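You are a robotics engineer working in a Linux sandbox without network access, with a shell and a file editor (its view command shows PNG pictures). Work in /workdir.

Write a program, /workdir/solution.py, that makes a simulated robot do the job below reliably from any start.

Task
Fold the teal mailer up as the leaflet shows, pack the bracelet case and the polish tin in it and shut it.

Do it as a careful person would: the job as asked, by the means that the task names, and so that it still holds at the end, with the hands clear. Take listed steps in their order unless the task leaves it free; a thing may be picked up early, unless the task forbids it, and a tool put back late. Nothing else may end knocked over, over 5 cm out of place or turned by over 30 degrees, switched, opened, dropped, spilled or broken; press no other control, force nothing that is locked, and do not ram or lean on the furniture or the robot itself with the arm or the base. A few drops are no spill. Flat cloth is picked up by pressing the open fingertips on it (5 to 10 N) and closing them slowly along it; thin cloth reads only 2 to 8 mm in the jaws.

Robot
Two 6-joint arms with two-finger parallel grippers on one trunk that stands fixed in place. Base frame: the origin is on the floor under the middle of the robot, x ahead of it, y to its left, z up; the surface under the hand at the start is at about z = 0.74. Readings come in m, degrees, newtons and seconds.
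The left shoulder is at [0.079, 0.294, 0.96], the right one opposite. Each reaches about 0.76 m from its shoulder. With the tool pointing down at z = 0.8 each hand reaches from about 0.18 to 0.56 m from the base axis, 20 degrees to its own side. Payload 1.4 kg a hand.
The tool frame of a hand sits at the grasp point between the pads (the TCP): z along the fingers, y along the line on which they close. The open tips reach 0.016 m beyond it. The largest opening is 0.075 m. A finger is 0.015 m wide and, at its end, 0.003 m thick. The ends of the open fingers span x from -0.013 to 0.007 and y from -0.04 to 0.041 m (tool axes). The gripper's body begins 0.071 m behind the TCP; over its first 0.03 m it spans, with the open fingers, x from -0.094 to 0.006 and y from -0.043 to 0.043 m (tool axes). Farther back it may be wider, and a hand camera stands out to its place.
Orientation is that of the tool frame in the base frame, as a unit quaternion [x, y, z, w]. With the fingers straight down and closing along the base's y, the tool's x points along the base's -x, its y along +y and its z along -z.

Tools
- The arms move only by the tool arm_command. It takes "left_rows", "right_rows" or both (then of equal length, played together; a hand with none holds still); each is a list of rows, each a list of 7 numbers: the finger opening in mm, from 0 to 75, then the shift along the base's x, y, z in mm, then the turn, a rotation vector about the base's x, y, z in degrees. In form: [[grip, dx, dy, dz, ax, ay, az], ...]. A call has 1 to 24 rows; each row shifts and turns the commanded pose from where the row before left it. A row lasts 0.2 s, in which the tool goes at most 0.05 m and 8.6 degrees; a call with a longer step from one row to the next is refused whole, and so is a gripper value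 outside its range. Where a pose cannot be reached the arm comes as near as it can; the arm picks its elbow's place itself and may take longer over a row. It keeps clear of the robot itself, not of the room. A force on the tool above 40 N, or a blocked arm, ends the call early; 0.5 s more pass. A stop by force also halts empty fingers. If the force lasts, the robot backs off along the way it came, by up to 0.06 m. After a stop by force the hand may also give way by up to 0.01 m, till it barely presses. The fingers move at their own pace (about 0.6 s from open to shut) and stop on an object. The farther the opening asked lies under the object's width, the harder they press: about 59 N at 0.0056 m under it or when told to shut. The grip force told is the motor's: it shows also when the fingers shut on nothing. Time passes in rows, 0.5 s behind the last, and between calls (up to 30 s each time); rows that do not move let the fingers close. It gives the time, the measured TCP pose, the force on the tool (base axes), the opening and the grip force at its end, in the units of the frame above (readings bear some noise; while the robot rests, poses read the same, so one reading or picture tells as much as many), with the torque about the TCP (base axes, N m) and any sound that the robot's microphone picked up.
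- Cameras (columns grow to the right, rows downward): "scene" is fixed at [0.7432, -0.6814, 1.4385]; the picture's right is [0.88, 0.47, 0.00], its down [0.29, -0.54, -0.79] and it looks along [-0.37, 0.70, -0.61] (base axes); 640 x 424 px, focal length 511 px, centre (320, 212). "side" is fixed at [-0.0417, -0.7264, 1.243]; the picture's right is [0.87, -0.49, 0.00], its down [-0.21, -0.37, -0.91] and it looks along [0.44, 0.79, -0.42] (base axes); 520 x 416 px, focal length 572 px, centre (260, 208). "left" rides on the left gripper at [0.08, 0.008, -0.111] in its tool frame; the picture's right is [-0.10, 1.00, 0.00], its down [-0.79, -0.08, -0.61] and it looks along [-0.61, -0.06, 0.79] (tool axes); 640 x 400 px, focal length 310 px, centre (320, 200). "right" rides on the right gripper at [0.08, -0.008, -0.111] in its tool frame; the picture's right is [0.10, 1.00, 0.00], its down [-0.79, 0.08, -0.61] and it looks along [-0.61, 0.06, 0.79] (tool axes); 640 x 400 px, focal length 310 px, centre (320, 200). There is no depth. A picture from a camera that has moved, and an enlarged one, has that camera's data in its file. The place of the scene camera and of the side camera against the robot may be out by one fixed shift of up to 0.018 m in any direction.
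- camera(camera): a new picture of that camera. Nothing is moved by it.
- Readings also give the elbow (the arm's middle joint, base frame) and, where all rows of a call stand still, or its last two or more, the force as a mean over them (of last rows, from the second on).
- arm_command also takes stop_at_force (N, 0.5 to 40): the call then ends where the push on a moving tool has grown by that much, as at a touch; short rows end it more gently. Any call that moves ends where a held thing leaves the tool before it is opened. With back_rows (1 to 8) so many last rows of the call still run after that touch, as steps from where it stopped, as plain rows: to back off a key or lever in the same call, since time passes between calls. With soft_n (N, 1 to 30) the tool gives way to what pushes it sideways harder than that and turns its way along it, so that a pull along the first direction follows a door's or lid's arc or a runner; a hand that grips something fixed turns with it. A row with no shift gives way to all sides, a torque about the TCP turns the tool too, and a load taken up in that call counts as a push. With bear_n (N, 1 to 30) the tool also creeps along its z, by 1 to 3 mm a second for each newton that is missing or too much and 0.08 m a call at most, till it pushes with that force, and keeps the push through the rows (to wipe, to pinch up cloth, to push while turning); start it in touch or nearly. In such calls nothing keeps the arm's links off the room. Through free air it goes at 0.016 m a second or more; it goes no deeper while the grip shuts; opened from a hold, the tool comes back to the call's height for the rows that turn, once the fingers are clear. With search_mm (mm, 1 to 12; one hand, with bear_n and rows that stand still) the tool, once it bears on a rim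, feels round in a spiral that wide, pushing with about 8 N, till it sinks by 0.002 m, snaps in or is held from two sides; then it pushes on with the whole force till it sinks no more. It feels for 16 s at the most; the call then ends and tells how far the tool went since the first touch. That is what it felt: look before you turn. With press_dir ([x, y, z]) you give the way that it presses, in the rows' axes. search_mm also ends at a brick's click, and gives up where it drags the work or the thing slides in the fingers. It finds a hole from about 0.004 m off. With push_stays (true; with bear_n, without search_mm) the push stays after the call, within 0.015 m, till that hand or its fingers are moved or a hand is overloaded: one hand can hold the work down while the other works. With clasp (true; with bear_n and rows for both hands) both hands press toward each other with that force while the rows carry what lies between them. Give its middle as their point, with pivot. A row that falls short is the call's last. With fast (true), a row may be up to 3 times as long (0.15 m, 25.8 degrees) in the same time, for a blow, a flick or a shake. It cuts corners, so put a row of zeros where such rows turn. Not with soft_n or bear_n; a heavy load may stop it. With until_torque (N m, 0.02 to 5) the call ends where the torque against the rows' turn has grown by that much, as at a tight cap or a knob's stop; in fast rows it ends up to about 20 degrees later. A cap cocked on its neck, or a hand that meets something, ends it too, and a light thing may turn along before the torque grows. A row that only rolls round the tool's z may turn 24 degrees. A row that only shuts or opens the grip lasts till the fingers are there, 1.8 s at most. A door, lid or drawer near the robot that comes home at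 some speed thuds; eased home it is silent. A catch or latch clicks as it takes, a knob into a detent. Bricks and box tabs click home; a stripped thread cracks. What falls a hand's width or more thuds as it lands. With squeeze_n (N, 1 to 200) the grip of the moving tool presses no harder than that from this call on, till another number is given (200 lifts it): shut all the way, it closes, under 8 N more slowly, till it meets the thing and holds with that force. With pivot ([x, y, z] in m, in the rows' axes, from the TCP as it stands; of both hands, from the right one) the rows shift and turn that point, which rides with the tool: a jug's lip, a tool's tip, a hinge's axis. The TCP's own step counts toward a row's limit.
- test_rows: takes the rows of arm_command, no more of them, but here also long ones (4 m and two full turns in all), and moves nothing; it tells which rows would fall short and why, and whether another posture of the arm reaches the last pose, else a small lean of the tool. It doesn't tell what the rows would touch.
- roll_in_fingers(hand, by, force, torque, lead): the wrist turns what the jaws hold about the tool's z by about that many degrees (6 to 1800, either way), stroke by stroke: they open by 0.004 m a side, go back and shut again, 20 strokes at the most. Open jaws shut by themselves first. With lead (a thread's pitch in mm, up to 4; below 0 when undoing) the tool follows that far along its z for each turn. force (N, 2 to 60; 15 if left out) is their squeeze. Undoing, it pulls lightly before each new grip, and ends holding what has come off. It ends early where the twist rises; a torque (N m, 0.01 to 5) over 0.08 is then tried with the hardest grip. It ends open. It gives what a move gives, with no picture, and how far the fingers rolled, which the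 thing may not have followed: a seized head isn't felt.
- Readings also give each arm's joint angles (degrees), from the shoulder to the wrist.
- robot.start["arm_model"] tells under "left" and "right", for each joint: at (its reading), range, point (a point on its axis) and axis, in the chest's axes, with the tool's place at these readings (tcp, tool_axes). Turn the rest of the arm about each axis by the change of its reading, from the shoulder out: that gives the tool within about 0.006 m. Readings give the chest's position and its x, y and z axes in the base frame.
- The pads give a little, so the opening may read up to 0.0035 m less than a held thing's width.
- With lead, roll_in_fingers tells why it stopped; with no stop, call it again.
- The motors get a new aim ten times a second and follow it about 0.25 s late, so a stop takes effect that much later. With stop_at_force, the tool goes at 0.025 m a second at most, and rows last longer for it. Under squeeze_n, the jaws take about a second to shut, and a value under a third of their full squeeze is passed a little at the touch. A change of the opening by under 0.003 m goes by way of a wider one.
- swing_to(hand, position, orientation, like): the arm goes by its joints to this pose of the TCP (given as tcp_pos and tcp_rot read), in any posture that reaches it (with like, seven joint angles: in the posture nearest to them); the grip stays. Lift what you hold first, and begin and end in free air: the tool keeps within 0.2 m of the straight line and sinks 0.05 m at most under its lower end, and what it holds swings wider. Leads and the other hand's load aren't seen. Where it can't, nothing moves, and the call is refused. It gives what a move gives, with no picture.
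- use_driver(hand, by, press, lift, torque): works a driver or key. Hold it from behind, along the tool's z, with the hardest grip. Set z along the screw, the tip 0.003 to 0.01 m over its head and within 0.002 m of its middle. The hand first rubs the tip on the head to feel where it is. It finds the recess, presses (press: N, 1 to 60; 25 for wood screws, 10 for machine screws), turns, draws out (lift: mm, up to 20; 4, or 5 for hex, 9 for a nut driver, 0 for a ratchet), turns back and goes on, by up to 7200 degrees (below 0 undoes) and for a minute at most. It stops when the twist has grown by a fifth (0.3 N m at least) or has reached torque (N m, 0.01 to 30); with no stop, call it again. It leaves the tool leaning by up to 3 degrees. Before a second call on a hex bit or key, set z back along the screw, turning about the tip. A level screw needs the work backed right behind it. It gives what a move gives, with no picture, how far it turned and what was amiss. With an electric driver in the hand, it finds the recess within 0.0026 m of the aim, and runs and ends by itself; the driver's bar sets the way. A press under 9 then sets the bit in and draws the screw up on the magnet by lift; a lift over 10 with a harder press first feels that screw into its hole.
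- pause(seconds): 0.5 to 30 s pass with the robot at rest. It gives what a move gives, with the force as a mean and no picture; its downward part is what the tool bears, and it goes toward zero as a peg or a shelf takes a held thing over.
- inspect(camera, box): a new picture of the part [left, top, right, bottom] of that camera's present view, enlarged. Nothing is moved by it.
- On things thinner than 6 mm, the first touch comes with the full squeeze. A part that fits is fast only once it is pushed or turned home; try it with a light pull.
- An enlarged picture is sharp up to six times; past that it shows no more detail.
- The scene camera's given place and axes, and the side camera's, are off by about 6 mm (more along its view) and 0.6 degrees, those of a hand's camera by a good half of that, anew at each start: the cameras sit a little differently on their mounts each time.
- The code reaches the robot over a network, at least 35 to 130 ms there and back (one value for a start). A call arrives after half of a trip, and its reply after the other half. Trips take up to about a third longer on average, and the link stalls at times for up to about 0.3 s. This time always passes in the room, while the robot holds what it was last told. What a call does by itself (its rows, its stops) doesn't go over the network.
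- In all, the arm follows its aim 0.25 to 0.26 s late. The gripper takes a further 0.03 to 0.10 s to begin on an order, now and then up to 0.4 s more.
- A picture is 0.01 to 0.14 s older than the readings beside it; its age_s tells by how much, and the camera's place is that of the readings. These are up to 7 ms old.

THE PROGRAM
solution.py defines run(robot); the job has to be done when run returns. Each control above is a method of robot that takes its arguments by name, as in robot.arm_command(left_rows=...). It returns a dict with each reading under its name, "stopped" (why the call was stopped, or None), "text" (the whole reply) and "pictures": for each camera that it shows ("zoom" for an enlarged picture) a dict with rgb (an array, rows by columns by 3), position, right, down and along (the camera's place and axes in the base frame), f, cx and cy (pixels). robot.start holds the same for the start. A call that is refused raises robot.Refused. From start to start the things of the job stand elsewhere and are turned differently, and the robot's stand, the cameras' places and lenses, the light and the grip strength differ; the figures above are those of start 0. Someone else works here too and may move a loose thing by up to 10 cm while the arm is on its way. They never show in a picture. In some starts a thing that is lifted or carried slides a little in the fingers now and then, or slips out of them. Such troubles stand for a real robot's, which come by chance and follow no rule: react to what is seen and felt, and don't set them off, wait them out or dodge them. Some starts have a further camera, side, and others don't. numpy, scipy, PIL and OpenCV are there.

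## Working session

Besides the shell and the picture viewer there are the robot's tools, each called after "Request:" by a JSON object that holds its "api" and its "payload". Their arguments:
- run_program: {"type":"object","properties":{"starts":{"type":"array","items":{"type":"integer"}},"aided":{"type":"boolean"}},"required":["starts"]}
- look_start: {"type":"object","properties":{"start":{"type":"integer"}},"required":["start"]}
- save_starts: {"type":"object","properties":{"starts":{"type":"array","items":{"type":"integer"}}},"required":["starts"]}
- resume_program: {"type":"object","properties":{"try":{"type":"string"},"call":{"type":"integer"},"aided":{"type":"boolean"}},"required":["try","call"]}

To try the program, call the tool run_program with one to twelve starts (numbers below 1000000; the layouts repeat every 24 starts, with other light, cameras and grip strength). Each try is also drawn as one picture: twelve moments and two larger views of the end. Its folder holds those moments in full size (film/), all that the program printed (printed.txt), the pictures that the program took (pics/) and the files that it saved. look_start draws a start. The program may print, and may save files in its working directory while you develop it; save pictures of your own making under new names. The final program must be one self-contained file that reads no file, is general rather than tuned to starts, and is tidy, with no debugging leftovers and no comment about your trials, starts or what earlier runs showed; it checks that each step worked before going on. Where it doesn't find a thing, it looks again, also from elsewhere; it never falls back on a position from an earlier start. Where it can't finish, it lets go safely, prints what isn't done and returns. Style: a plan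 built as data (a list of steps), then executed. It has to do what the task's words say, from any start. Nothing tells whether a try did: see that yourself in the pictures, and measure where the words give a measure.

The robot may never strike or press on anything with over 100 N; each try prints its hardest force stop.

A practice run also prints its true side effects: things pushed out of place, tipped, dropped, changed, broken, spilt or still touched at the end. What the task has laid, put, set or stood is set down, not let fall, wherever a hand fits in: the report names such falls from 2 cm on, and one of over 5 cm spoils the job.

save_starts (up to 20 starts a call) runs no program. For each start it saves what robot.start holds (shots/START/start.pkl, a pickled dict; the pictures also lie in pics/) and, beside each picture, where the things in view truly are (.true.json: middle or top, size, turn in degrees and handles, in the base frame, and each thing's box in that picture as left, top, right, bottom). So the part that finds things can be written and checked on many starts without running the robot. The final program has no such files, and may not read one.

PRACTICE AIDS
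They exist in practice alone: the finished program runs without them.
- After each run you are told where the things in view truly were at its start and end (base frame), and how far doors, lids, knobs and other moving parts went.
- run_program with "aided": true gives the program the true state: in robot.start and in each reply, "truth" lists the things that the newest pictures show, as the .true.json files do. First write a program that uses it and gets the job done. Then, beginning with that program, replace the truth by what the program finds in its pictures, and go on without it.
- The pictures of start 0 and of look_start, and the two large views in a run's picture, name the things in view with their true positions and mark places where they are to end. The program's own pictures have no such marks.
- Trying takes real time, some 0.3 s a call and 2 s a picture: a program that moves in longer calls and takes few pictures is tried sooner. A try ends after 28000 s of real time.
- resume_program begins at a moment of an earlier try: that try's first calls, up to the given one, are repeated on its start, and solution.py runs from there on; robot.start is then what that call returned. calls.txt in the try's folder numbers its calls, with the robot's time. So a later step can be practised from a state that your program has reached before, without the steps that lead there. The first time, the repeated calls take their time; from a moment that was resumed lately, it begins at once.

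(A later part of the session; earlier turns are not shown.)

```bash
cd /workdir; cat src/e_ops.py
```

```text
# ---------------------------------------------------------------- moving and looking

def way(pose, grip, force=None, contact=None):
    """A waypoint: tool pose, opening, and the force that the tool should bear at a point."""
    return pose, grip, force, TIP if contact is None else apply(inv(pose), contact)


def shifted(point, by):
    return way(frame(p=by) @ point[0], point[1])


def raised(point, height):
    return shifted(point, Z * height)


def outward(name):
    """Level direction from a crease to the free end of its panel, in the flat blank."""
    return np.cross(Z, PANELS[name][2])


class Hands:
    """Moves given in the mailer's frame, and the pictures that keep that frame up to date."""

    def __init__(self, robot):
        self.link = Link(robot)
        self.state = Tracker(self.link)
        self.fixed = {name: View(picture) for name, picture in robot.start['pictures'].items() if name not in self.link.arms}
        self.front, self.back = self.link.arms['left'], self.link.arms['right']

    def other(self, arm):
        return self.front if arm is self.back else self.back

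    def local(self, pose):
        """A tool pose of the base frame in the mailer's frame."""
        return inv(self.state.place()) @ pose @ self.state.mirror

    def pose(self, arm):
        return self.local(self.state.tool(arm))

    def miss(self, arm, point):
        return apply(point[0], TIP) - apply(self.pose(arm), TIP)

    def move(self, ways, trims=None, **options):
        place, mirror = self.state.place(), self.state.mirror

        def command(arm, pose, force, contact):
            goal = place @ frame(p=trims[arm] if trims else np.zeros(3)) @ pose @ mirror
            return self.state.command(arm, goal, None if force is None else place[:3, :3] @ force, apply(mirror, contact))
        self.link.follow({arm: [(command(arm, pose, force, contact), grip) for pose, grip, force, contact in points]
                          for arm, points in ways.items()}, **options)

    def lead(self, ways, every=3, limit=22, trims=None, **options):
        """Follow waypoints in short stretches, making up for the lag of the soft joints after each."""
        trims = trims or {arm: np.zeros(3) for arm in ways}
        for first in range(0, max(map(len, ways.values())), every):
            stretch = {arm: points[first:first + every] or points[-1:] for arm, points in ways.items()}
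            self.move(stretch, trims, **options)
            for arm, points in stretch.items():
                trim = trims[arm] + 0.7 * self.miss(arm, points[-1])
                trims[arm] = trim * min(1, limit / np.linalg.norm(trim))
        return trims

    def shift(self, arm, by=(0, 0, 0), grip=None, rows=2, **options):
        by = self.state.place()[:3, :3] @ by
        self.link.follow({arm: [(frame(p=by * (i + 1) / rows) @ arm.command, arm.grip if grip is None else grip)
                                for i in range(rows)]}, **options)

    def settle(self, arm, point, times=1, limit=14):
        """Make up for what the soft joints fall short of a waypoint."""
        total = np.zeros(3)
        for _ in range(times):
            miss = self.miss(arm, point)
            if np.linalg.norm(miss) < 1.5:
                break
            wanted = (total + miss) * min(1, limit / np.linalg.norm(total + miss))
            self.shift(arm, wanted - total)
            total = wanted

    def wait(self, seconds):
        self.link.call('pause', seconds=seconds)

    def rise(self, arm, height=100, grip=None):
        pose = self.pose(arm)
        self.move({arm: [raised(way(pose, arm.grip if grip is None else grip), max(0, height - apply(pose, TIP)[2]))]})

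    def withdraw(self, arm, distance):
        """Draw the hand back along its fingers."""
        self.move({arm: [way(self.pose(arm) @ frame(p=-Z * d), arm.grip) for d in (10, distance)]})

    def park(self, *arms):
        self.move({arm: [way(self.local(hand((340, 340 * arm.side, TABLE + 170), N)), arm.grip)] for arm in arms})

    def hover(self, arm, point, **options):
        """Go to a waypoint in free air; if the arm ends far from it, its command is taken anew from the readings."""
        self.move({arm: [point]}, **options)
        if self.link.distance(arm.command, arm.pose, 14, 3) > 1:
            log('   resync', arm.name, self.link.distance(arm.command, arm.pose, 1, 99), self.link.distance(arm.command, arm.pose, 999, 1))  #dev
            arm.command = arm.pose.copy()
            self.move({arm: [point]})

    def approach(self, arm, point, height, **options):
        """Go to above a waypoint and look from there."""
        self.hover(arm, raised(point, height), **options)
        self.look(arm)

    def picture(self, camera):
        """A picture of the mailer; a fixed camera's is enlarged."""
        if camera in self.link.arms:
            return self.link.picture(camera)
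        view = self.fixed[camera]
        frames = CARD.frames(self.state.place(), self.state['creases'])[CARD.panel]
        pixels = view.project(np.einsum('nij,nj->ni', frames[:, :3, :3], CARD.points) + frames[:, :3, 3])
        low, high = np.maximum(pixels.min(0) - 25, 0), np.minimum(pixels.max(0) + 25, view.size)
        return self.link.picture(camera, [*low, *high] if (high - low).min() > 40 else None)

    def look(self, arm):
        """Update the state from a hand's camera; if nothing fits, see whether the mailer has been moved."""
        share = self.state.update(self.picture(arm.name), arm.name)
        if not share and self.survey():
            share = self.state.update(self.picture(arm.name), arm.name)
        return share

    def survey(self):
        """Update the state from a fixed camera, searching the table if the mailer is not where it was."""
        if any(self.state.update(self.picture(camera), camera) for camera in self.fixed):
            return True
        for camera in self.fixed:
            view, kept = self.link.picture(camera), (self.state.x.copy(), self.state.P.copy())
            score, _, *place = self.state.find_mailer(view, camera, [self.state.mirror[1, 1]], self.state['place'][1:])
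            self.state.expect('place', place, [2.5, 7, 7])
            log('   search', score, np.array(place))  #dev
            if score > 0.3 and self.state.update(self.picture(camera), camera):
                return True
            self.state.x, self.state.P = kept
        return False

    def disturb(self, shift=4):
        self.state.loosen('place', [shift / 3, shift, shift])

    def measure(self, arm, name, guess, most=130):
        """Find the angle of a crease that has just been worked on, with as many pictures as it takes."""
        self.state.expect(name, guess, 99)
        angles, scores = np.arange(0, most, 2.5), 0
        for camera in (arm.name, *self.fixed, self.other(arm).name):
            view = self.picture(camera)
            if self.state.update(view, camera):
                scores = scores + self.state.scan(view, camera, name, angles)
                best = angles[scores.argmax()]
                self.peek_scan(name, best, scores.max() - scores[abs(angles - best) > 8].max())  #dev
                if scores.max() - scores[abs(angles - best) > 8].max() > 6:
                    break
        if not np.any(scores):
            raise Trouble(f'the {name} could not be seen')
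        self.state.expect(name, angles[np.argmax(scores)], 3)
        return self.state[name]


# ---------------------------------------------------------------- the ways to bend the card

class Folder(Hands):
    def pin(self, arm, at, away, bulk=-N, tilt=25, force=11, height=80, level=0, brace=(0, 0, 0)):
        """Press on the card with shut fingers, the hand leaning away."""
        point = way(hand((*at, level), bulk, lean(-away, tilt)), 0)
        self.move({arm: [raised(point, height), raised(point, 8)]}, squeeze_n=200)
        self.settle(arm, raised(point, 8))
        self.move({arm: [point, way(point[0], 0, Z * force + brace)]}, step=12)

    def glide(self, goal):
        """The motions, in its present frame, that take the mailer to another place in small steps."""
        start = self.state['place']
        count = int(np.linalg.norm((goal - start) * [2.5, 1, 1]) / 12) + 1
        return [inv(self.state.place()) @ self.state.place(start + (goal - start) * (i + 1) / count) for i in range(count)]

    def drag(self, goal, edge):
        """Slide the blank to a place under two fingertips."""
        def plan(arm):
            options = []
            for n in (0, 35, -35):
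                for v in (180, 140, 215) if arm is self.back else (-105, -150):
                    ends = [apply(place, (n, v, 0)) for place in (self.state.place(), self.state.place(goal))]
                    radial = unit((np.mean(ends, 0) - arm.shoulder) * [1, 1, 0])
                    for pitch in (15, 25, 35):
                        spare = arm.margin(*(hand(end + Z * h, radial, lean(radial, pitch)) for end in ends for h in (0, 80)))
                        merit = min(spare, 8) + min(0, min(end[0] for end in ends) - edge - 30) - 0.01 * len(options)
                        options.append((merit, (n, v, 0), self.local(hand(np.zeros(3), radial, lean(radial, pitch)))))
            _, spot, pose = max(options, key=lambda option: option[0])
            return lambda M, z: way(frame(pose[:3, :3], apply(M, spot) + Z * z - pose[:3, :3] @ TIP), 0)
        still = np.eye(4)
        for arm in (self.front, self.back):
            self.approach(arm, plan(arm)(still, 0), 80, squeeze_n=200)
        fingers, moves = {arm: plan(arm) for arm in (self.front, self.back)}, self.glide(goal)
        self.move({arm: [at(still, 80), at(still, 8)] for arm, at in fingers.items()})
        self.move({arm: [at(still, -16)] for arm, at in fingers.items()}, step=12)
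        self.move({arm: [at(M, -16) for M in moves] for arm, at in fingers.items()})
        for _ in range(2):
            turn = self.state.place()[:3, :3]
            self.link.follow({arm: [(frame(p=turn @ (self.miss(arm, at(moves[-1], 0)) * [1, 1, 0])) @ arm.command, 0)]
                              for arm, at in fingers.items()}, step=6)
        self.move({arm: [at(moves[-1], 5)] for arm, at in fingers.items()}, step=12)
        self.move({arm: [at(moves[-1], 100)] for arm, at in fingers.items()})
        self.state.expect('place', goal, [2.5, 7, 7])

    def pinch(self, arm, name, hinge, length, bulk, roll, tilt):
        """Hold the card down with one finger, squeeze the panel's rim with the other and roll the hand to lift it."""
        out, angle = outward(name), self.state[name]
        span = length * cosd(angle) + 4
        opening = min(75, span + 13)
        spot = np.array(hinge, float) + out * (span - opening)

        def at(height, turn, width, grip, force=None):
            return way(hand(spot + Z * height, bulk, lean(out, turn), -out, width), grip, force, spot + Z * height)
        self.approach(arm, at(0, tilt, opening, opening), 45, squeeze_n=200)
        self.move({arm: [at(9, tilt, opening, opening)]})
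        spot = spot + self.miss(arm, at(9, tilt, opening, opening)) * [1, 1, 0]
        self.move({arm: [at(0, tilt, opening, opening), at(0, tilt, opening, opening, Z * 15)]}, step=15)
        self.shift(arm, grip=length - 1, rows=3, squeeze_n=11)
        turns = np.r_[tilt + 1:2:1.5, 2:roll + 1:2.5]
        self.move({arm: [at(0, t, arm.width, length - 1, Z * 15 + out * 4 * min(1, (t - tilt) / 6)) for t in turns]})
        if arm.width > length + 1:
            self.wait(3)
        self.move({arm: [at(0, roll, 75, 75), at(45, roll, 75, 75)]}, squeeze_n=200, step=15)
        self.disturb()
        self.measure(arm, name, angle + 9, 60)

    def crease(self, arm, name, hinge, length, bulk, peak, pitch):
        """Lead a lifted panel over with the pad of one open finger, far enough for it to spring back upright."""
        out, hinge, radius = outward(name), np.array(hinge, float), length - 14

        def at(angle, bite=8):
            if angle <= 90:
                spot = out * (length * cosd(angle) + HALF_CARD - bite * np.clip((80 - angle) / 30, 0, 1))
                spot = spot + Z * max(5, length * sind(angle) - 14)
            else:
                spot = out * (radius * cosd(angle) + HALF_CARD) + Z * (radius * sind(angle) + HALF_CARD)
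            return way(hand(hinge + spot, bulk, lean(bulk, pitch), out, 75), 75)
        self.approach(arm, at(self.state[name], -7), 45, squeeze_n=200)
        angle = self.state[name]
        self.move({arm: [at(angle, -7)] + [at(a) for a in steps(angle, peak, 9)]})
        self.settle(arm, at(peak), 2)
        self.wait(6)
        self.peek('peak', arm)  #dev
        self.move({arm: [at(a, 0) for a in np.linspace(peak, 0.577 * peak - 14, 8)]})
        self.rise(arm)
        self.disturb()
        self.measure(arm, name, 0.55 * peak - 4)

    def grasp_wall(self, arm, name, v, bulk, pitch):
        """Shut the fingers on a side wall; returns the tool's pose there."""
        out = outward(name)

        def at(grip, angle=None):
            angle = self.state[name] if angle is None else angle
            return way(hand((86 + 40 * cosd(angle)) * out + v * V + 28 * Z, bulk, lean(bulk, pitch)), grip)
        self.approach(arm, at(40), 60, squeeze_n=200)
        self.move({arm: [at(40)]})
        self.settle(arm, at(40))
        self.shift(arm, grip=0, rows=1, squeeze_n=40)
        self.shift(arm, rows=2)
        if not 0.2 < arm.width < 5:
            raise Trouble(f'the fingers did not take the {name}')
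        return at(0, 90)[0]

    def hoist(self, arm, wall, pose, bends, holder=None):
        """Lift the tray by its gripped wall while the first panel named stays on the table; the creases bend by so much."""
        name, angles = next(iter(bends)), self.state['creases']
        change = np.array([bends.get(crease, 0) for crease in CREASES])
        lying, held = (list(PANELS).index(n) for n in (name, wall))

        def wall_frame(part):
            frames = CARD.frames(np.eye(4), angles + part * change)
            return inv(frames[lying]) @ frames[held]
        start = CARD.frames(np.eye(4), angles)[lying]
        points = [way(start @ wall_frame(part) @ inv(start @ wall_frame(0)) @ pose, 0) for part in np.linspace(0, 1, 11)]
        self.move({arm: points})
        self.settle(arm, points[-1])
        self.wait(4)
        self.peek('hoisted', arm, half=300)  #dev
        held_fast = arm.width > 0.2
        if holder:
            self.rise(holder, 90)
        self.move({arm: points[::-1]})
        self.disturb(5)
        self.state.loosen(wall, 3)
        self.state.expect(name, 0.6 * bends[name] - 6, 99)
        if not held_fast:
            raise Trouble(f'the {wall} slipped from the fingers')

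    def let_go(self, arm):
        self.shift(arm, grip=40, rows=3, squeeze_n=200)
        self.rise(arm, 90)
        self.disturb(6)
        for name in ('near side', 'far side'):
            self.state.loosen(name, 4)

    def ear(self, arm, name, peak):
        """Push an ear round with a fingertip near the table, the hand leaning outward."""
        out, along = outward(PANELS[name][0]), outward(name)

        def at(angle, height=6, clear=0, opening=32, push=0):
            roll, yaw = np.interp(angle, [60, 110], [7, 0]), np.interp(angle, [0, 60], [30 if out[0] > 0 else 10, 35])
            (ear, face), (line, normal) = ((along * cosd(a) - out * sind(a), out * cosd(a) + along * sind(a)) for a in (angle, yaw))
            spot = 86 * out + 62.2 * along + Z * height + ear * np.interp(angle, [30, 110], [55, 45])
            spot = spot + face * (1 + clear + np.interp(angle - yaw, [0, 60, 120], [0, 8, 7]))
            return way(hand(spot, -line, lean(-line, 32) - normal * sind(roll), normal, opening), opening, face * push)
        start = max(0, self.state[name] - 5)
        outside = (start, 6, 24, 55) if start < 30 else (start, 6, 12)
        self.approach(arm, at(*outside), 75, squeeze_n=200)
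        self.move({arm: [at(*outside)]})
        self.settle(arm, at(*outside))
        self.move({arm: [at(a, push=np.interp(a, [0, 10, 80, 130], [0, 5, 4, 1])) for a in steps(start, peak, 10.5)]})
        self.settle(arm, at(peak))
        self.wait(6)
        self.peek('peak', arm)  #dev
        rest = 0.577 * peak - 10
        self.move({arm: [at(a) for a in np.linspace(peak, rest, 8)] + [at(rest, 80)]})
        self.disturb()
        self.state.loosen(PANELS[name][0], 5)
        self.measure(arm, name, 82)

    def roll_in(self, arm, holder):
        """Sweep the front wall up, roll the inner wall over the ears and pinch the two together."""
        def at(wall, curl):
            up, top, inner = (lean(-V, 90 + a) for a in (wall, wall + 0.7 * curl, wall + curl))
            spot = 57 * up + 4.7 * top + 45 * inner + 3 * lean(-V, wall + curl)
            roll = np.interp(wall + curl, [150, 190, 235], [38, 30, 0])
            gap = np.interp(curl, [80, 120], [6, 2]) - spot @ lean(-V, wall)
            opening = np.clip(gap / sind(wall + roll), 0, 75) * np.clip((curl - 25) / 25, 0, 1)
            return way(hand(spot - 64.5 * V, -N, lean(V, roll), V, opening), opening, Z * np.interp(curl, [60, 110], [0, 3]))

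        def through(*stages):
            for first, last in zip(stages, stages[1:]):
                self.move({arm: [at(*stage) for stage in np.linspace(first, last, 6)]})
                self.peek('c%d_%d' % last, arm)  #dev

        def under(clear):
            angle = self.state['front wall']
            v = -64.5 - 118 * cosd(angle) + (118 * sind(angle) - 10) * 0.58 - 4 - clear
            return way(hand((0, v, 10), -N, lean(V, 38)), 0)
        self.approach(arm, under(42), 70, squeeze_n=200)
        self.move({arm: [under(42)]})
        self.settle(arm, under(42))
        self.move({arm: [under(0)]}, step=20)
        self.move({arm: [at(40, 12)]}, step=15)
        through((40, 12), (88, 20), (86, 55), (84, 85), (62, 50), (80, 72), (84, 92))
        self.rise(holder, 110)
        self.park(holder)
        through((84, 92), (86, 118), (87, 142))
        self.move({arm: [way(hand((0, -66, z), -N, -Z, -V, w), w, Z * 3) for z, w in ((18, 38), (9, 40))]})
        self.move({arm: [way(hand((0, -65.5, 9), -N, -Z, -V, w), w) for w in (34, 28, 22, 16, 10, 5, 0, 0)]})
        self.peek('pinched', arm)  #dev
        together = 4 < arm.width < 8.5
        self.shift(arm, grip=60, rows=4)
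        self.rise(arm, 90)
        return together

    def latch(self, arm, holder, force):
        """Push the inner wall's foot over the slots and press the wall top till the tabs go home."""
        def foot(v, roll=8, push=0):
            return way(hand((0, v, 6), -N, lean(-V, roll), V, 40), 40, V * push)

        def top(height, push=0):
            return way(hand((0, -61.5, height), -V * 0.5 - N * 0.86), 0, Z * push)
        self.pin(holder, (0, 22), V, -V, 33, force=9, height=100, brace=-V * 3)
        self.approach(arm, foot(-46, 0), 90, squeeze_n=200)
        self.move({arm: [foot(-46, 0), foot(-50)]})
        self.settle(arm, foot(-50))
        self.move({arm: [foot(-59)] + [foot(-59, push=force)] * 3}, step=8)
        self.peek('foot', arm)  #dev
        self.move({arm: [foot(-50), foot(-46, 0)]}, step=12)
        self.rise(arm)
        self.rise(holder, 110)
        self.park(holder)
        self.disturb(8)
        self.survey()
        self.approach(arm, top(58), 40)
        self.move({arm: [top(66)]})
        self.settle(arm, top(66))
        self.move({arm: [top(58)] + [top(58, force + 3)] * 4}, step=8)
        self.peek('top', arm)  #dev
        self.rise(arm, 110)
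        self.disturb(3)

    def sweep(self, arm, name, hinge, bulk, away, hold, aslant, peak):
        """Put a finger under a panel of the raised lid, have the lid pressed down, and lead the panel over."""
        out, hinge, holder = outward(name), np.array(hinge, float), self.other(arm)
        across, start = 1 - abs(out @ away), max(15, self.state[name])

        def at(angle, back=0, clear=0, push=0):
            panel, face = out * cosd(angle) + Z * sind(angle), out * sind(angle) - Z * cosd(angle)
            spot = hinge + panel * 37 + face * (HALF_CARD + clear) + out * (2.5 + 3.5 * across) * sind(angle) + away * back
            along = lean(-away, 34) - N * sind(aslant * np.interp(angle, [50, 130], [1, 0.3]))
            return way(hand(spot + Z * max(0, 5 - spot[2]), bulk, along), 0, face * push)
        if start < 30:
            self.pin(holder, (20, 25), -V, tilt=5, force=7, height=100)
            self.disturb()
            outside = at(0, 30 + 12 * across)
            self.approach(arm, outside, 110, squeeze_n=200)
            self.move({arm: [outside]})
            self.settle(arm, outside)
            self.move({arm: [at(0, 5 + 7 * across), at(15, 5 * across)]}, step=20)
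            self.peek('under', arm)  #dev
            self.rise(holder, 85)
        self.pin(holder, hold, -V, tilt=30, force=9, height=85)
        if start >= 30:
            self.move({arm: [raised(at(start, clear=16), 80), at(start, clear=16)]}, squeeze_n=200)
        points = [at(a, push=np.interp(a, [20, 50, 150, 176], [0, 3, 3, 5])) for a in steps(start, peak, 10)]
        trims = self.lead({arm: points + points[-1:] * 3})
        log('   trim', trims[arm], self.miss(arm, points[-1]))  #dev
        self.wait(5)
        self.peek('peak', arm)  #dev
        self.move({arm: [at(a, clear=np.interp(peak - a, [25, 60], [0, 8])) for a in np.linspace(peak, 0.58 * peak - 17, 7)]})
        self.rise(arm, 130)
        self.rise(holder, 120)
        self.disturb(6)
        self.state.loosen('back wall', 4)
        self.state.loosen('lid', 2)
        self.measure(arm, name, 0.58 * peak)

    @staticmethod
    def behind_lid(wall, lid, back=0, push=0):
        """Shut fingertips on the outside of the lid, with its two creases at these angles."""
        face = lean(V, wall + lid)
        spot = 64.5 * V + 57 * lean(V, 90 + wall) + 104 * lean(V, 90 + wall + lid) + face * (1 + 2.5 * sind(wall + lid)) + V * back
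        return way(hand(spot + Z * max(0, 5 - spot[2]), -N, lean(-V, 34) - N * sind(8)), 0, face * push)

    def raise_lid(self, arm, holder):
        """Lead the back wall up against the ears with a fingertip behind the lid."""
        at = self.behind_lid
        self.pin(holder, (20, 20), -V, tilt=35, force=7, height=110)
        self.disturb()
        self.approach(arm, at(0, 0, 45), 130, squeeze_n=200)
        self.move({arm: [at(0, 0, 45)]})
        self.settle(arm, at(0, 0, 45))
        self.move({arm: [at(0, 0, 5)]}, step=20)
        self.move({arm: [at(a, a / 9, push=1.5) for a in np.linspace(8, 90, 10)] + [at(90, 20, push=2)]}, step=25)
        self.wait(6)
        self.peek('up', arm, half=260)  #dev
        self.move({arm: [at(90, 10)] + [at(a, 8) for a in (75, 60, 45)] + [at(45, 8, 35), raised(at(45, 8, 35), 70)]})
        self.withdraw(holder, 140)
        self.state.expect('back wall', 48, 8)
        self.state.expect('lid', 8, 4)
        self.disturb(6)

    def lower_lid(self, arm, holder):
        """Lead the lid over till its wings are in the tray, while the other hand stops the tray from sliding."""
        def at(angle, back=0, push=2):
            wall = min(90, angle - np.interp(angle, [55, 75], [self.state['lid'], 18]))
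            return self.behind_lid(wall, angle - wall, back, push)
        stop = way(hand((0, -68.5, 42), -N, lean(V, 38)), 0)
        self.approach(holder, shifted(stop, -12 * V), 60, squeeze_n=200)
        self.move({holder: [shifted(stop, -12 * V), stop]}, step=15)
        self.settle(holder, stop)
        start = self.state['back wall'] + self.state['lid']
        self.approach(arm, at(start, 55, 0), 70, squeeze_n=200)
        self.move({arm: [at(start, 30, 0), at(start, 5, 0)]}, step=25)
        for first, last in ((start, 90), (90, 112), (112, 133), (133, 152), (152, 170)):
            if first == 133:
                self.move({holder: [shifted(stop, by) for by in ((0, -20, 0), (0, -120, 60))]}, step=20)
            if last > start:
                self.move({arm: [at(a) for a in steps(max(first, start), last, 7)[1:]]}, step=25)
                self.peek('a%d' % last, arm, at=(0, 30, 80), half=200)  #dev
                if np.linalg.norm(self.miss(arm, at(last))) > 30:
                    raise Trouble('the lid does not go down')
        self.wait(5)
        self.move({arm: [at(a, push=0) for a in (160, 150, 140, 130, 120)] + [at(120, 60, 0)]})
        self.state.expect('back wall', 83, 5)
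        self.state.expect('lid', 50, 8)
        self.disturb(6)

    def tuck(self, arm, holder, bend):
        """Straddle the lid's front fold, bend the flap in over the wall and press the lid home against the other hand."""
        def at(gape, flap, force=(0, 0, 0), finger=None, lift=0):
            ridge = np.array([0, 64.5 - 123 * cosd(gape), 57.8 + 123 * sind(gape) + lift])
            upper = ridge + 45 * lean(V, 90 - gape)
            lower = ridge + 35 * lean(-V, 90 + gape - flap) if finger is None else np.array([0, *finger])
            along = unit(np.cross(upper - lower, N)) - N * sind(9)
            return way(hand((upper + lower) / 2, -N, along), min(75, np.linalg.norm(upper - lower)), np.array(force, float))

        def stop(back=0, push=0):
            return way(hand((0, 68 + back, 48), -N, lean(-V, 28)), 0, V * push)
        self.approach(holder, stop(22), 130, squeeze_n=200)
        self.move({holder: [stop(22)]})
        self.move({holder: [stop(4)]}, step=12)
        self.settle(holder, stop(4))
        self.disturb()
        gape, flap = max(30, 180 - self.state['back wall'] - self.state['lid']), self.state['flap']
        self.move({arm: [shifted(at(gape, flap), (0, -90, 45))]})
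        self.approach(arm, at(gape, flap), 35, squeeze_n=200)
        self.move({arm: [at(gape, flap), at(30, flap, (0, 0, 2))]}, step=15)
        self.peek('straddle', arm, at=(0, 0, 80), half=150)  #dev
        push = (0, -3.5, 2)
        trims = self.lead({arm: [at(29, f, push) for f in np.linspace(flap, bend, 6)[[1, 2, 3, 4, 5, 5]]], holder: [stop(0, 3.5)]}, 2, 14)
        self.peek('bent', arm, at=(0, 0, 80), half=150)  #dev
        log('   trim', trims[arm], self.miss(arm, at(29, bend)), trims[holder], self.miss(holder, stop()))  #dev
        self.move({arm: [at(g, bend, push) for g in (26, 23, 20, 17)]}, trims, step=8)
        self.peek('in', arm, at=(0, 0, 80), half=150)  #dev
        self.move({arm: [at(16, 0, (0, 0, 3), (-58, 69)), at(14, 0, (0, 0, 3), (-68, 74))]}, step=8)
        self.move({arm: [at(7, 0, (0, 0, 5), (-70, 70))] + [at(0, 0, (0, 0, 8), (-70, 67))] * 3}, step=8)
        self.peek('home', arm, at=(0, 0, 60), half=150)  #dev
        self.move({holder: [stop(25), raised(stop(25), 90)]})
        self.wait(8)
        self.move({arm: [raised(at(0, 0, finger=(-70, 67)), h) for h in (5, 100)]}, step=15)
        self.disturb(6)
```

```bash
cd /workdir; cat src/g_job.py src/f_pack.py
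```

```text
# ---------------------------------------------------------------- the job

class Job(Carrier):
    SIDE_HINGE = {'near side': (86, -42, 0), 'far side': (-86, -42, 0)}
    LID_PANELS = {'near wing': ((82.3, 205, 0), -V, N, (-40, 160), 0),
                  'far wing': ((-82.3, 200, 0), -N, V, (10, 160), 18),
                  'flap': ((15, 243.5, 0), -N, V, (10, 160), 0)}

    def __init__(self, robot):
        super().__init__(robot)
        self.table, self.edge, self.done = Table(), None, set()
        self.things = {'bracelet case': Thing('bracelet case', 125, 42, red_tint),
                       'polish tin': Thing('polish tin', 52, 52, blue_tint)}
        self.attempt = 0

    # ---- checks

    def noted(self, what):
        return what in self.done

    def bent(self, name, least, most=125):
        return self.state.sigma(name) < Tracker.DOUBT and least <= self.state[name] <= most

    def work_place(self):
        """Square to the table, with the near side over its edge if the hands can work there."""
        x = np.clip(395, self.edge + 82, self.edge + 130) if self.edge > 240 else 385
        return np.array([0, x, 35 * self.front.side])

    def squared(self):
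        return (abs(self.state['place'] - self.work_place()) < [3.5, 7, 16]).all()

    def clearance(self, thing, pose):
        """The least distance of a thing at this pose from the blank's way to the work place and from the room for work."""
        moves = [self.state.place() @ M for M in [np.eye(4)] + self.glide(self.work_place())]
        swept, outline = np.concatenate([apply(M, CARD.points[::4]) for M in moves]), apply(pose, thing.outline)
        return min((outline[:, 1] * self.front.side).min() - 285, *(gap(swept, p) for p in np.r_[outline, pose[None, :3, 3]]))

    def is_aside(self, thing):
        return (thing.pose is not None and self.clearance(thing, thing.pose) > 8
                and (self.choose_grasp(self.front, thing, []) or (None, 90))[1] < 20)

    def all_aside(self):
        return all(map(self.is_aside, self.things.values()))

    def packed(self, name):
        thing = self.things[name]
        if thing.pose is None or name not in self.done:
            return False
        outline = apply(inv(self.state.place()), thing.footprint())
        return abs(outline[:, 0]).max() < 78 and abs(outline[:, 1]).max() < 60

    def latched(self):
        return self.link.clicks >= 2

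    # ---- steps

    def get_bearings(self):
        """Find the blank, calibrate the cameras and joints on it, and map the table."""
        if self.attempt:
            self.park(self.front, self.back)
        views = {camera: self.link.picture(camera) for camera in self.fixed}
        _, mirror, *place = max(self.state.find_mailer(view, camera, (1, -1), np.array([430, 0])) for camera, view in views.items())
        self.state.mirror[1, 1] = mirror
        self.state.expect('place', place, [2, 20, 20])
        self.back, self.front = (self.link.arms[name] for name in ('right', 'left')[::mirror])
        if not self.survey():
            raise Trouble('the blank was not found')
        seen = dict.fromkeys(self.link.arms, 0)

        def look(camera):
            view = self.link.picture(camera)
            if self.state.update(view, camera):
                self.state.prepare(view, camera)
                self.table.add(view, self.state['place'][1])
                seen[camera] = seen.get(camera, 0) + 1
        for arm in self.link.arms.values():
            self.state.find_lens(arm)
            look(arm.name)
        for near, apart, height, yaw, pitch in ((80, 170, 190, 0, 0), (50, 150, 130, 55, 20), (30, 170, 110, 80, -5)):
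            _, x, y = self.state['place']
            ways = {}
            for arm in self.link.arms.values():
                spot = (np.clip(x - near, 290, 400), np.clip(arm.side * (y - 40 * mirror) + apart, 60, 330) * arm.side, TABLE + height)
                bulk = rot(-arm.side * yaw * Z) @ N
                ways[arm] = [way(self.local(hand(spot, bulk, lean(bulk, pitch))), 75)]
            self.move(ways)
            for camera in self.link.arms:
                look(camera)
        self.park(self.front, self.back)
        for camera in self.fixed:
            look(camera)
        self.edge = self.table.edge()
        log('   edge', self.edge, np.array(self.table.edges).T, seen)  #dev
        if min(seen['left'], seen['right']) >= 2:
            self.done.add('bearings')

    def free_spot(self, thing, pitch, arms, ys, merit):
        """The best tool pose, by a merit of the thing's pose, at which these arms can set it down on a free spot."""
        others, options = [other for other in self.things.values() if other is not thing], []
        for x in np.arange(max(self.edge + 25 + thing.length / 2, 310), 545, 15):
            for y in ys:
                pose = frame(p=(x, y, TABLE + thing.HEIGHT))
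                outline = apply(pose, thing.outline)
                room = min(gap(outline, p) for other in others for p in np.r_[other.footprint(), other.pose[None, :3, 3]])
                options.append((merit(pose) + 3 * min(room, 45), x, y))
        for _, x, y in sorted(options, reverse=True):
            poses = [hand((x, y, TABLE + thing.HEIGHT - self.GRASP_DEPTH), N, lean(N, p)) for p in (pitch, 0, 20)]
            if arms[0].margin(poses[0]) > 2 and all(max(map(arm.margin, poses[1:])) > 4 for arm in arms[1:]):
                return poses[0]
        raise Trouble(f'there is no room for the {thing.name}')

    def shelve(self, thing):
        """Take a thing to the side of the front hand, by way of the middle if it lies on the other side."""
        def middle(pose):
            n, v, _ = apply(inv(self.state.place()), pose[:3, 3])
            return 5 * min(0, max(abs(n) - 100, abs(v) - 90)) - 0.3 * abs(pose[1, 3]) - 0.3 * abs(pose[0, 3] - 340)

        def aside(pose):
            around = apply(pose, np.concatenate([thing.outline * s for s in (0.4, 0.8, 1.25)]))
            return (4 * min(self.clearance(thing, pose), 25) - 60 * self.table.covered(around)
                    - 0.1 * np.linalg.norm(pose[:2, 3] - [390, 350 * self.front.side]))
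        others = [other for other in self.things.values() if other is not thing]
        legs = [((self.front, self.front), np.arange(335, 460, 20) * self.front.side, aside)]
        if thing.pose[1, 3] * self.front.side < 0 and not self.choose_grasp(self.front, thing, others):
            legs.insert(0, ((self.back, self.front), np.arange(-140, 141, 20), middle))
        for arms, ys, merit in legs:
            pitch = self.pick(arms[0], thing, others)
            pose = self.free_spot(thing, pitch, arms, ys, merit)
            self.set_down(arms[0], thing, lambda: pose, 40, 20)
            self.shift(arms[0], Z * 25, 75)
            self.sight(arms[0], thing)
            if arms[0] is self.back:
                self.park(self.back)

    def set_aside(self):
        for thing in self.things.values():
            self.find(thing)
        for thing in sorted(self.things.values(), key=lambda thing: -thing.pose[1, 3] * self.front.side):
            if not self.is_aside(thing):
                self.shelve(thing)
        self.rise(self.front, 110)
        self.disturb()
        self.survey()

    def square_blank(self):
        self.drag(self.work_place(), self.edge)
        self.park(self.front, self.back)
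        self.survey()

    def lift_near_side(self):
        overhang = self.state['place'][1] - 143 < self.edge - 4
        self.pinch(self.front, 'near side', self.SIDE_HINGE['near side'], 57, V, *((26, -9) if overhang else (30, -2)))

    def lift_far_side(self):
        self.pin(self.back, (-100, 55), V, -V, height=100)
        pose = self.grasp_wall(self.front, 'near side', -35, V, 28)
        self.hoist(self.front, 'near side', pose, {'far side': 42, 'near side': -13}, self.back)
        self.let_go(self.front)
        self.measure(self.front, 'far side', 18, 50)

    def fold_side(self, name):
        far = name == 'far side'
        self.pin(self.back, (30 if far else -10, 95), V)
        self.crease(self.front, name, self.SIDE_HINGE[name], 57, V, 162 + 4 * self.attempt, 20 if far else 10)
        self.rise(self.back)

    def fold_ear(self, name):
        arm = self.front if 'front' in name else self.back
        holder, away = self.other(arm), -outward(name)
        if apply(self.pose(arm), TIP) @ away > -40:
            self.park(arm)
        self.pin(holder, (10, 90 * away[1]), away, height=100)
        self.ear(arm, name, 152 + 4 * self.attempt)
        self.rise(holder, 110)

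    def lift_front_wall(self):
        self.park(self.back)
        pose = self.grasp_wall(self.front, 'near side', -10, V, -10)
        self.hoist(self.front, 'near side', pose, {'front wall': 45})
        self.let_go(self.front)
        self.measure(self.front, 'front wall', 20, 60)

    def roll_front_wall(self):
        self.pin(self.back, (0, 18), V, -V, 33, force=9, height=100)
        if self.roll_in(self.front, self.back):
            for name, angle in (('front wall', 90), ('wall top', 80), ('inner wall', 100), ('near side', 90), ('far side', 90),
                                ('near front ear', 90), ('far front ear', 90)):
                self.state.expect(name, angle, 1)
            self.done.add('rolled')
        self.disturb(8)
        self.survey()

    def click_tabs(self):
        self.latch(self.front, self.back, 6 + 1.5 * self.attempt)
        if self.latched():
            self.state.expect('wall top', 90, 0.1)
            self.state.expect('inner wall', 90, 0.1)

    def lift_back_wall(self):
        """Tip the tray back on its lid, then slide it to where the back hand can get round the lid."""
        goal = np.array([0, max(np.clip(self.edge + 190, 395, 415), self.edge + 85), 120 * self.front.side])
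        pose = self.grasp_wall(self.front, 'near side', -10, V, 30)
        self.hoist(self.front, 'near side', pose, {'back wall': 50})
        points = [way(M @ pose, 0) for M in self.glide(goal)]
        self.move({self.front: points})
        self.settle(self.front, points[-1])
        self.state.expect('place', goal, [2.5, 6, 6])
        self.let_go(self.front)
        self.rise(self.front, 130)
        self.measure(self.front, 'back wall', 16, 50)

    def fold_lid_panel(self, name, peak):
        self.sweep(self.back, name, *self.LID_PANELS[name], peak + 5 * self.attempt)

    def fold_back_wall(self):
        self.raise_lid(self.back, self.front)
        self.park(self.front, self.back)
        self.survey()

    def pack(self, name, v, bulk, roll):
        thing, arm = self.things[name], self.front
        others = [other for other in self.things.values() if other is not thing]
        if self.attempt:
            self.find(thing)
        if thing.pose[1, 3] * arm.side < 0:
            self.shelve(thing)
        self.rise(arm, 130)
        pitch = self.pick(arm, thing, others)

        def goal():
            spot = (0, v, 1 + thing.HEIGHT - self.GRASP_DEPTH + thing.width / 2 * sind(roll))
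            return self.state.place() @ hand(spot, bulk, lean(bulk, pitch) + V * sind(roll)) @ self.state.mirror
        self.set_down(arm, thing, goal, 80, 7)
        self.rise(arm, 110, 75)
        self.disturb(3)
        self.look(arm)
        if self.sight(arm, thing) is not None:
            self.done.add(name)

    def fold_lid(self):
        self.lower_lid(self.back, self.front)
        self.park(self.front, self.back)
        self.survey()
        self.done.add('lid down')

    def shut_lid(self):
        self.tuck(self.front, self.back, 109 + 4 * self.attempt)
        self.park(self.front, self.back)
        self.peek('end', at=(0, 0, 60), half=150)  #dev
        self.state.expect('back wall', 87, 2)
        self.state.expect('flap', 75, 99)
        self.measure(self.front, 'lid', 88, 100)

    def recover(self):
        """Let go, get the hands clear and find the mailer again."""
        for arm in self.link.arms.values():
            arm.command = arm.pose.copy()
            if arm.load is not None and arm.width > 20:
                self.shift(arm, -Z * np.clip(apply(self.pose(arm), TIP)[2] - 4, 0, 200), rows=8, stop_at_force=12)
            arm.load = None
            self.shift(arm, grip=min(75, arm.width + 12), rows=3, squeeze_n=200)
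            self.withdraw(arm, 60)
            self.rise(arm, 170)
        self.park(self.front, self.back)
        self.disturb(8)
        self.survey()


# Each step: what it is for, how it is done, how one tells that it is done, and how often it may be tried.
PLAN = [
    ('find the blank', (Job.get_bearings,), (Job.noted, 'bearings'), 3),
    ('set the case and the tin aside', (Job.set_aside,), (Job.all_aside,), 6),
    ('square the blank', (Job.square_blank,), (Job.squared,), 4),
    ('lift the near side', (Job.lift_near_side,), (Job.bent, 'near side', 11), 12),
    ('fold the near side up', (Job.fold_side, 'near side'), (Job.bent, 'near side', 76), 3),
    ('lift the far side', (Job.lift_far_side,), (Job.bent, 'far side', 11), 4),
    ('fold the far side up', (Job.fold_side, 'far side'), (Job.bent, 'far side', 76), 3),
    ('set the near side upright', (Job.fold_side, 'near side'), (Job.bent, 'near side', 78), 2),
    *[(f'fold the {ear} in', (Job.fold_ear, ear), (Job.bent, ear, 68), 3)
      for ear in ('near front ear', 'far front ear', 'near back ear', 'far back ear')],
    ('lift the front wall', (Job.lift_front_wall,), (Job.bent, 'front wall', 12), 3),
    ('roll the front wall over the ears', (Job.roll_front_wall,), (Job.noted, 'rolled'), 1),
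    ('click the tabs home', (Job.click_tabs,), (Job.latched,), 4),
    ('lift the back wall', (Job.lift_back_wall,), (Job.bent, 'back wall', 10), 3),
    ('fold the near wing', (Job.fold_lid_panel, 'near wing', 166), (Job.bent, 'near wing', 84), 3),
    ('fold the far wing', (Job.fold_lid_panel, 'far wing', 166), (Job.bent, 'far wing', 84), 3),
    ('fold the flap', (Job.fold_lid_panel, 'flap', 98), (Job.bent, 'flap', 42), 3),
    ('fold the back wall up', (Job.fold_back_wall,), (Job.bent, 'back wall', 35), 2),
    ('pack the bracelet case', (Job.pack, 'bracelet case', 27, -N, 10), (Job.packed, 'bracelet case'), 5),
    ('pack the polish tin', (Job.pack, 'polish tin', -27, V, 0), (Job.packed, 'polish tin'), 5),
    ('lead the lid over', (Job.fold_lid,), (Job.noted, 'lid down'), 2),
    ('tuck the flap in and shut the lid', (Job.shut_lid,), (Job.bent, 'lid', 84), 4),
]


def carry_out(job, action, check, tries):
    """Try a step till its check holds; returns None, or why it does not."""
    reason = 'it did not take'
    for job.attempt in range(tries):
        if check[0](job, *check[1:]):
            return None
        try:
            action[0](job, *action[1:])
        except Trouble as trouble:
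            reason = str(trouble)
            log('!! trouble', reason)  #dev
            job.recover()
    return None if check[0](job, *check[1:]) else reason


# ---------------------------------------------------------------- picking up and setting down

class Carrier(Folder):
    GRASP_DEPTH = 12

    def see(self, camera):
        view = self.link.picture(camera)
        self.state.prepare(view, camera)
        return view

    def go(self, arm, poses, grip, **options):
        """Move through tool poses of the base frame."""
        self.move({arm: [way(self.local(pose), grip) for pose in poses]}, **options)

    def find(self, thing):
        """Look for a thing with every camera, then with each hand's from several places."""
        places = [None] + [(arm, hand((x, y * arm.side, TABLE + 210), bulk, lean(bulk, 10)))
                           for x, y, turn in ((300, 300, 0), (330, 330, 45), (300, 230, -45)) for arm in self.link.arms.values()
                           for bulk in [rot(turn * arm.side * Z) @ N]]
        for place in places:
            if place:
                self.go(place[0], [place[1]], 75)
            cameras = [place[0].name] if place else [*self.fixed, *self.link.arms]
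            score, pose = max((thing.spot(self.see(camera)) for camera in cameras), key=lambda found: found[0])
            if place:
                self.park(place[0])
            if score > 0.4:
                thing.pose = pose
                self.peek_thing(thing, score)  #dev
                return
        thing.ruled_out = []
        raise Trouble(f'the {thing.name} was not found')

    def sight(self, arm, thing):
        """Look at a thing from the hand; returns how far it is from where it was thought to be, or None."""
        score, pose = thing.spot(self.see(arm.name), thing.pose[:2, 3], 230)
        if score < 0.35:
            return None
        moved, thing.pose = np.linalg.norm(pose[:3, 3] - thing.pose[:3, 3]), pose
        self.peek_thing(thing, score)  #dev
        return moved if score > 0.6 else max(moved, 20)

    def choose_grasp(self, arm, thing, others):
        """(tool pose, pitch) of the most upright grasp that the arm can reach, or None."""
        middle = thing.pose[:3, 3] - Z * self.GRASP_DEPTH
        radial = unit((middle - arm.shoulder) * [1, 1, 0])
        bulks = [rot(turn * Z) @ radial for turn in (0, 30, -30, 60, -60, 90, -90)] if thing.round else [
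            s * thing.pose[:3, 0] for s in (1, -1)]
        options = []
        for pitch in (0, 15, 30):
            for bulk in bulks:
                pose = hand(middle, bulk, lean(bulk, pitch))
                if arm.margin(pose, frame(p=Z * 70) @ pose) > 3:
                    fingers = [middle + s * (thing.width / 2 + 14) * pose[:3, 1] for s in (1, -1)]
                    room = min([12] + [gap(other.footprint(), finger) for other in others for finger in fingers])
                    options.append((pitch - 5 * room + 0.1 * len(options), pose, pitch))
        return min(options, key=lambda option: option[0])[1:] if options else None

    def tow(self, arm, thing):
        """Draw a thing that is out of reach nearer with a fingertip on its top."""
        radial = unit((thing.pose[:3, 3] - arm.shoulder) * [1, 1, 0])
        spot = thing.pose[:3, 3] - np.sign(thing.pose[:3, 0] @ radial) * thing.pose[:3, 0] * (thing.length - thing.width) * 0.3

        def at(height, back=0):
            return hand(spot + Z * height - radial * back, radial, lean(radial, 35))
        self.go(arm, [at(50), at(10)], 0, squeeze_n=200)
        self.go(arm, [at(-13), at(-13, 120), at(10, 120)], 0, step=14)
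        self.go(arm, [at(70, 160)], 75)
        thing.pose = frame(p=-radial * 110) @ thing.pose
        self.sight(arm, thing)

    def pick(self, arm, thing, others):
        """Take a thing up by its middle; returns the hand's pitch."""
        height = 75
        for _ in range(8):
            grasp = self.choose_grasp(arm, thing, others)
            if grasp is None:
                self.tow(arm, thing)
                continue
            self.hover(arm, way(self.local(frame(p=Z * height) @ grasp[0]), 75), squeeze_n=200)
            moved = self.sight(arm, thing)
            if moved is None:
                thing.ruled_out.append(thing.pose[:3, 3])
                raise Trouble(f'the {thing.name} is not where it was seen')
            if height < 75 and moved < 8:
                break
            height = 35 if moved < 25 else 75
        else:
            raise Trouble(f'the hand could not get over the {thing.name}')
        pose, pitch = self.choose_grasp(arm, thing, others) or grasp
        if np.linalg.norm(rotvec(pose[:3, :3] @ grasp[0][:3, :3].T)) > 12:
            pose, pitch = frame(p=thing.pose[:3, 3] - Z * self.GRASP_DEPTH - apply(grasp[0], TIP)) @ grasp[0], grasp[1]
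        self.go(arm, [frame(p=Z * 20) @ pose, pose], min(75, thing.width + 22), step=15)
        self.settle(arm, way(self.local(pose), 0))
        self.shift(arm, grip=0, rows=1, squeeze_n=40)
        self.shift(arm, rows=2)
        thing.in_hand = inv(pose) @ frame(hand((0, 0, 0), -pose[:3, 0] * [1, 1, 0], Z)[:3, :3], thing.pose[:3, 3])
        arm.load = apply(thing.in_hand, np.r_[thing.outline, thing.outline - Z * thing.HEIGHT])
        self.check_hold(arm, thing)
        self.go(arm, [frame(p=Z * 35) @ pose], 0, step=15)
        self.check_hold(arm, thing)
        return pitch

    def check_hold(self, arm, thing):
        if abs(arm.width - thing.width + 1) > 5:
            raise Trouble(f'the fingers do not hold the {thing.name}')

    def slid(self, arm, thing):
        """How far the thing has slid along the jaws, in the tool's frame."""
        load, arm.load = arm.load, None
        view, plane = self.see(arm.name), self.state.tool(arm) @ thing.in_hand
        arm.load = load
        score, pose = thing.match(view, plane, thing.length * 0.53 + 50, 1, [0])
        log('   in hand', score, apply(inv(plane), pose[:3, 3]), arm.width)  #dev
        return thing.in_hand[:3, 0] * apply(inv(plane), pose[:3, 3])[0] * (score > 0.3)

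    def set_down(self, arm, thing, goal, height, opening):
        """Carry the thing at a height to a tool pose, given as a function, and let go once it stands."""
        self.rise(arm, height)
        self.go(arm, [frame(p=Z * height) @ goal()], 0)
        self.check_hold(arm, thing)
        if height > 50:
            self.look(arm)
        pose = goal() @ frame(p=-self.slid(arm, thing))
        self.go(arm, [frame(p=Z * height) @ pose], 0)
        self.settle(arm, raised(way(self.local(pose), 0), height))
        self.go(arm, [frame(p=Z * 8) @ pose], 0, step=15)
        self.settle(arm, raised(way(self.local(pose), 0), 8))
        self.check_hold(arm, thing)
        self.shift(arm, -Z * 11)
        self.peek('set', arm)  #dev
        self.shift(arm, grip=thing.width + opening, rows=4, squeeze_n=200)
        arm.load, thing.pose = None, goal() @ thing.in_hand
        self.withdraw(arm, height + 10)
```

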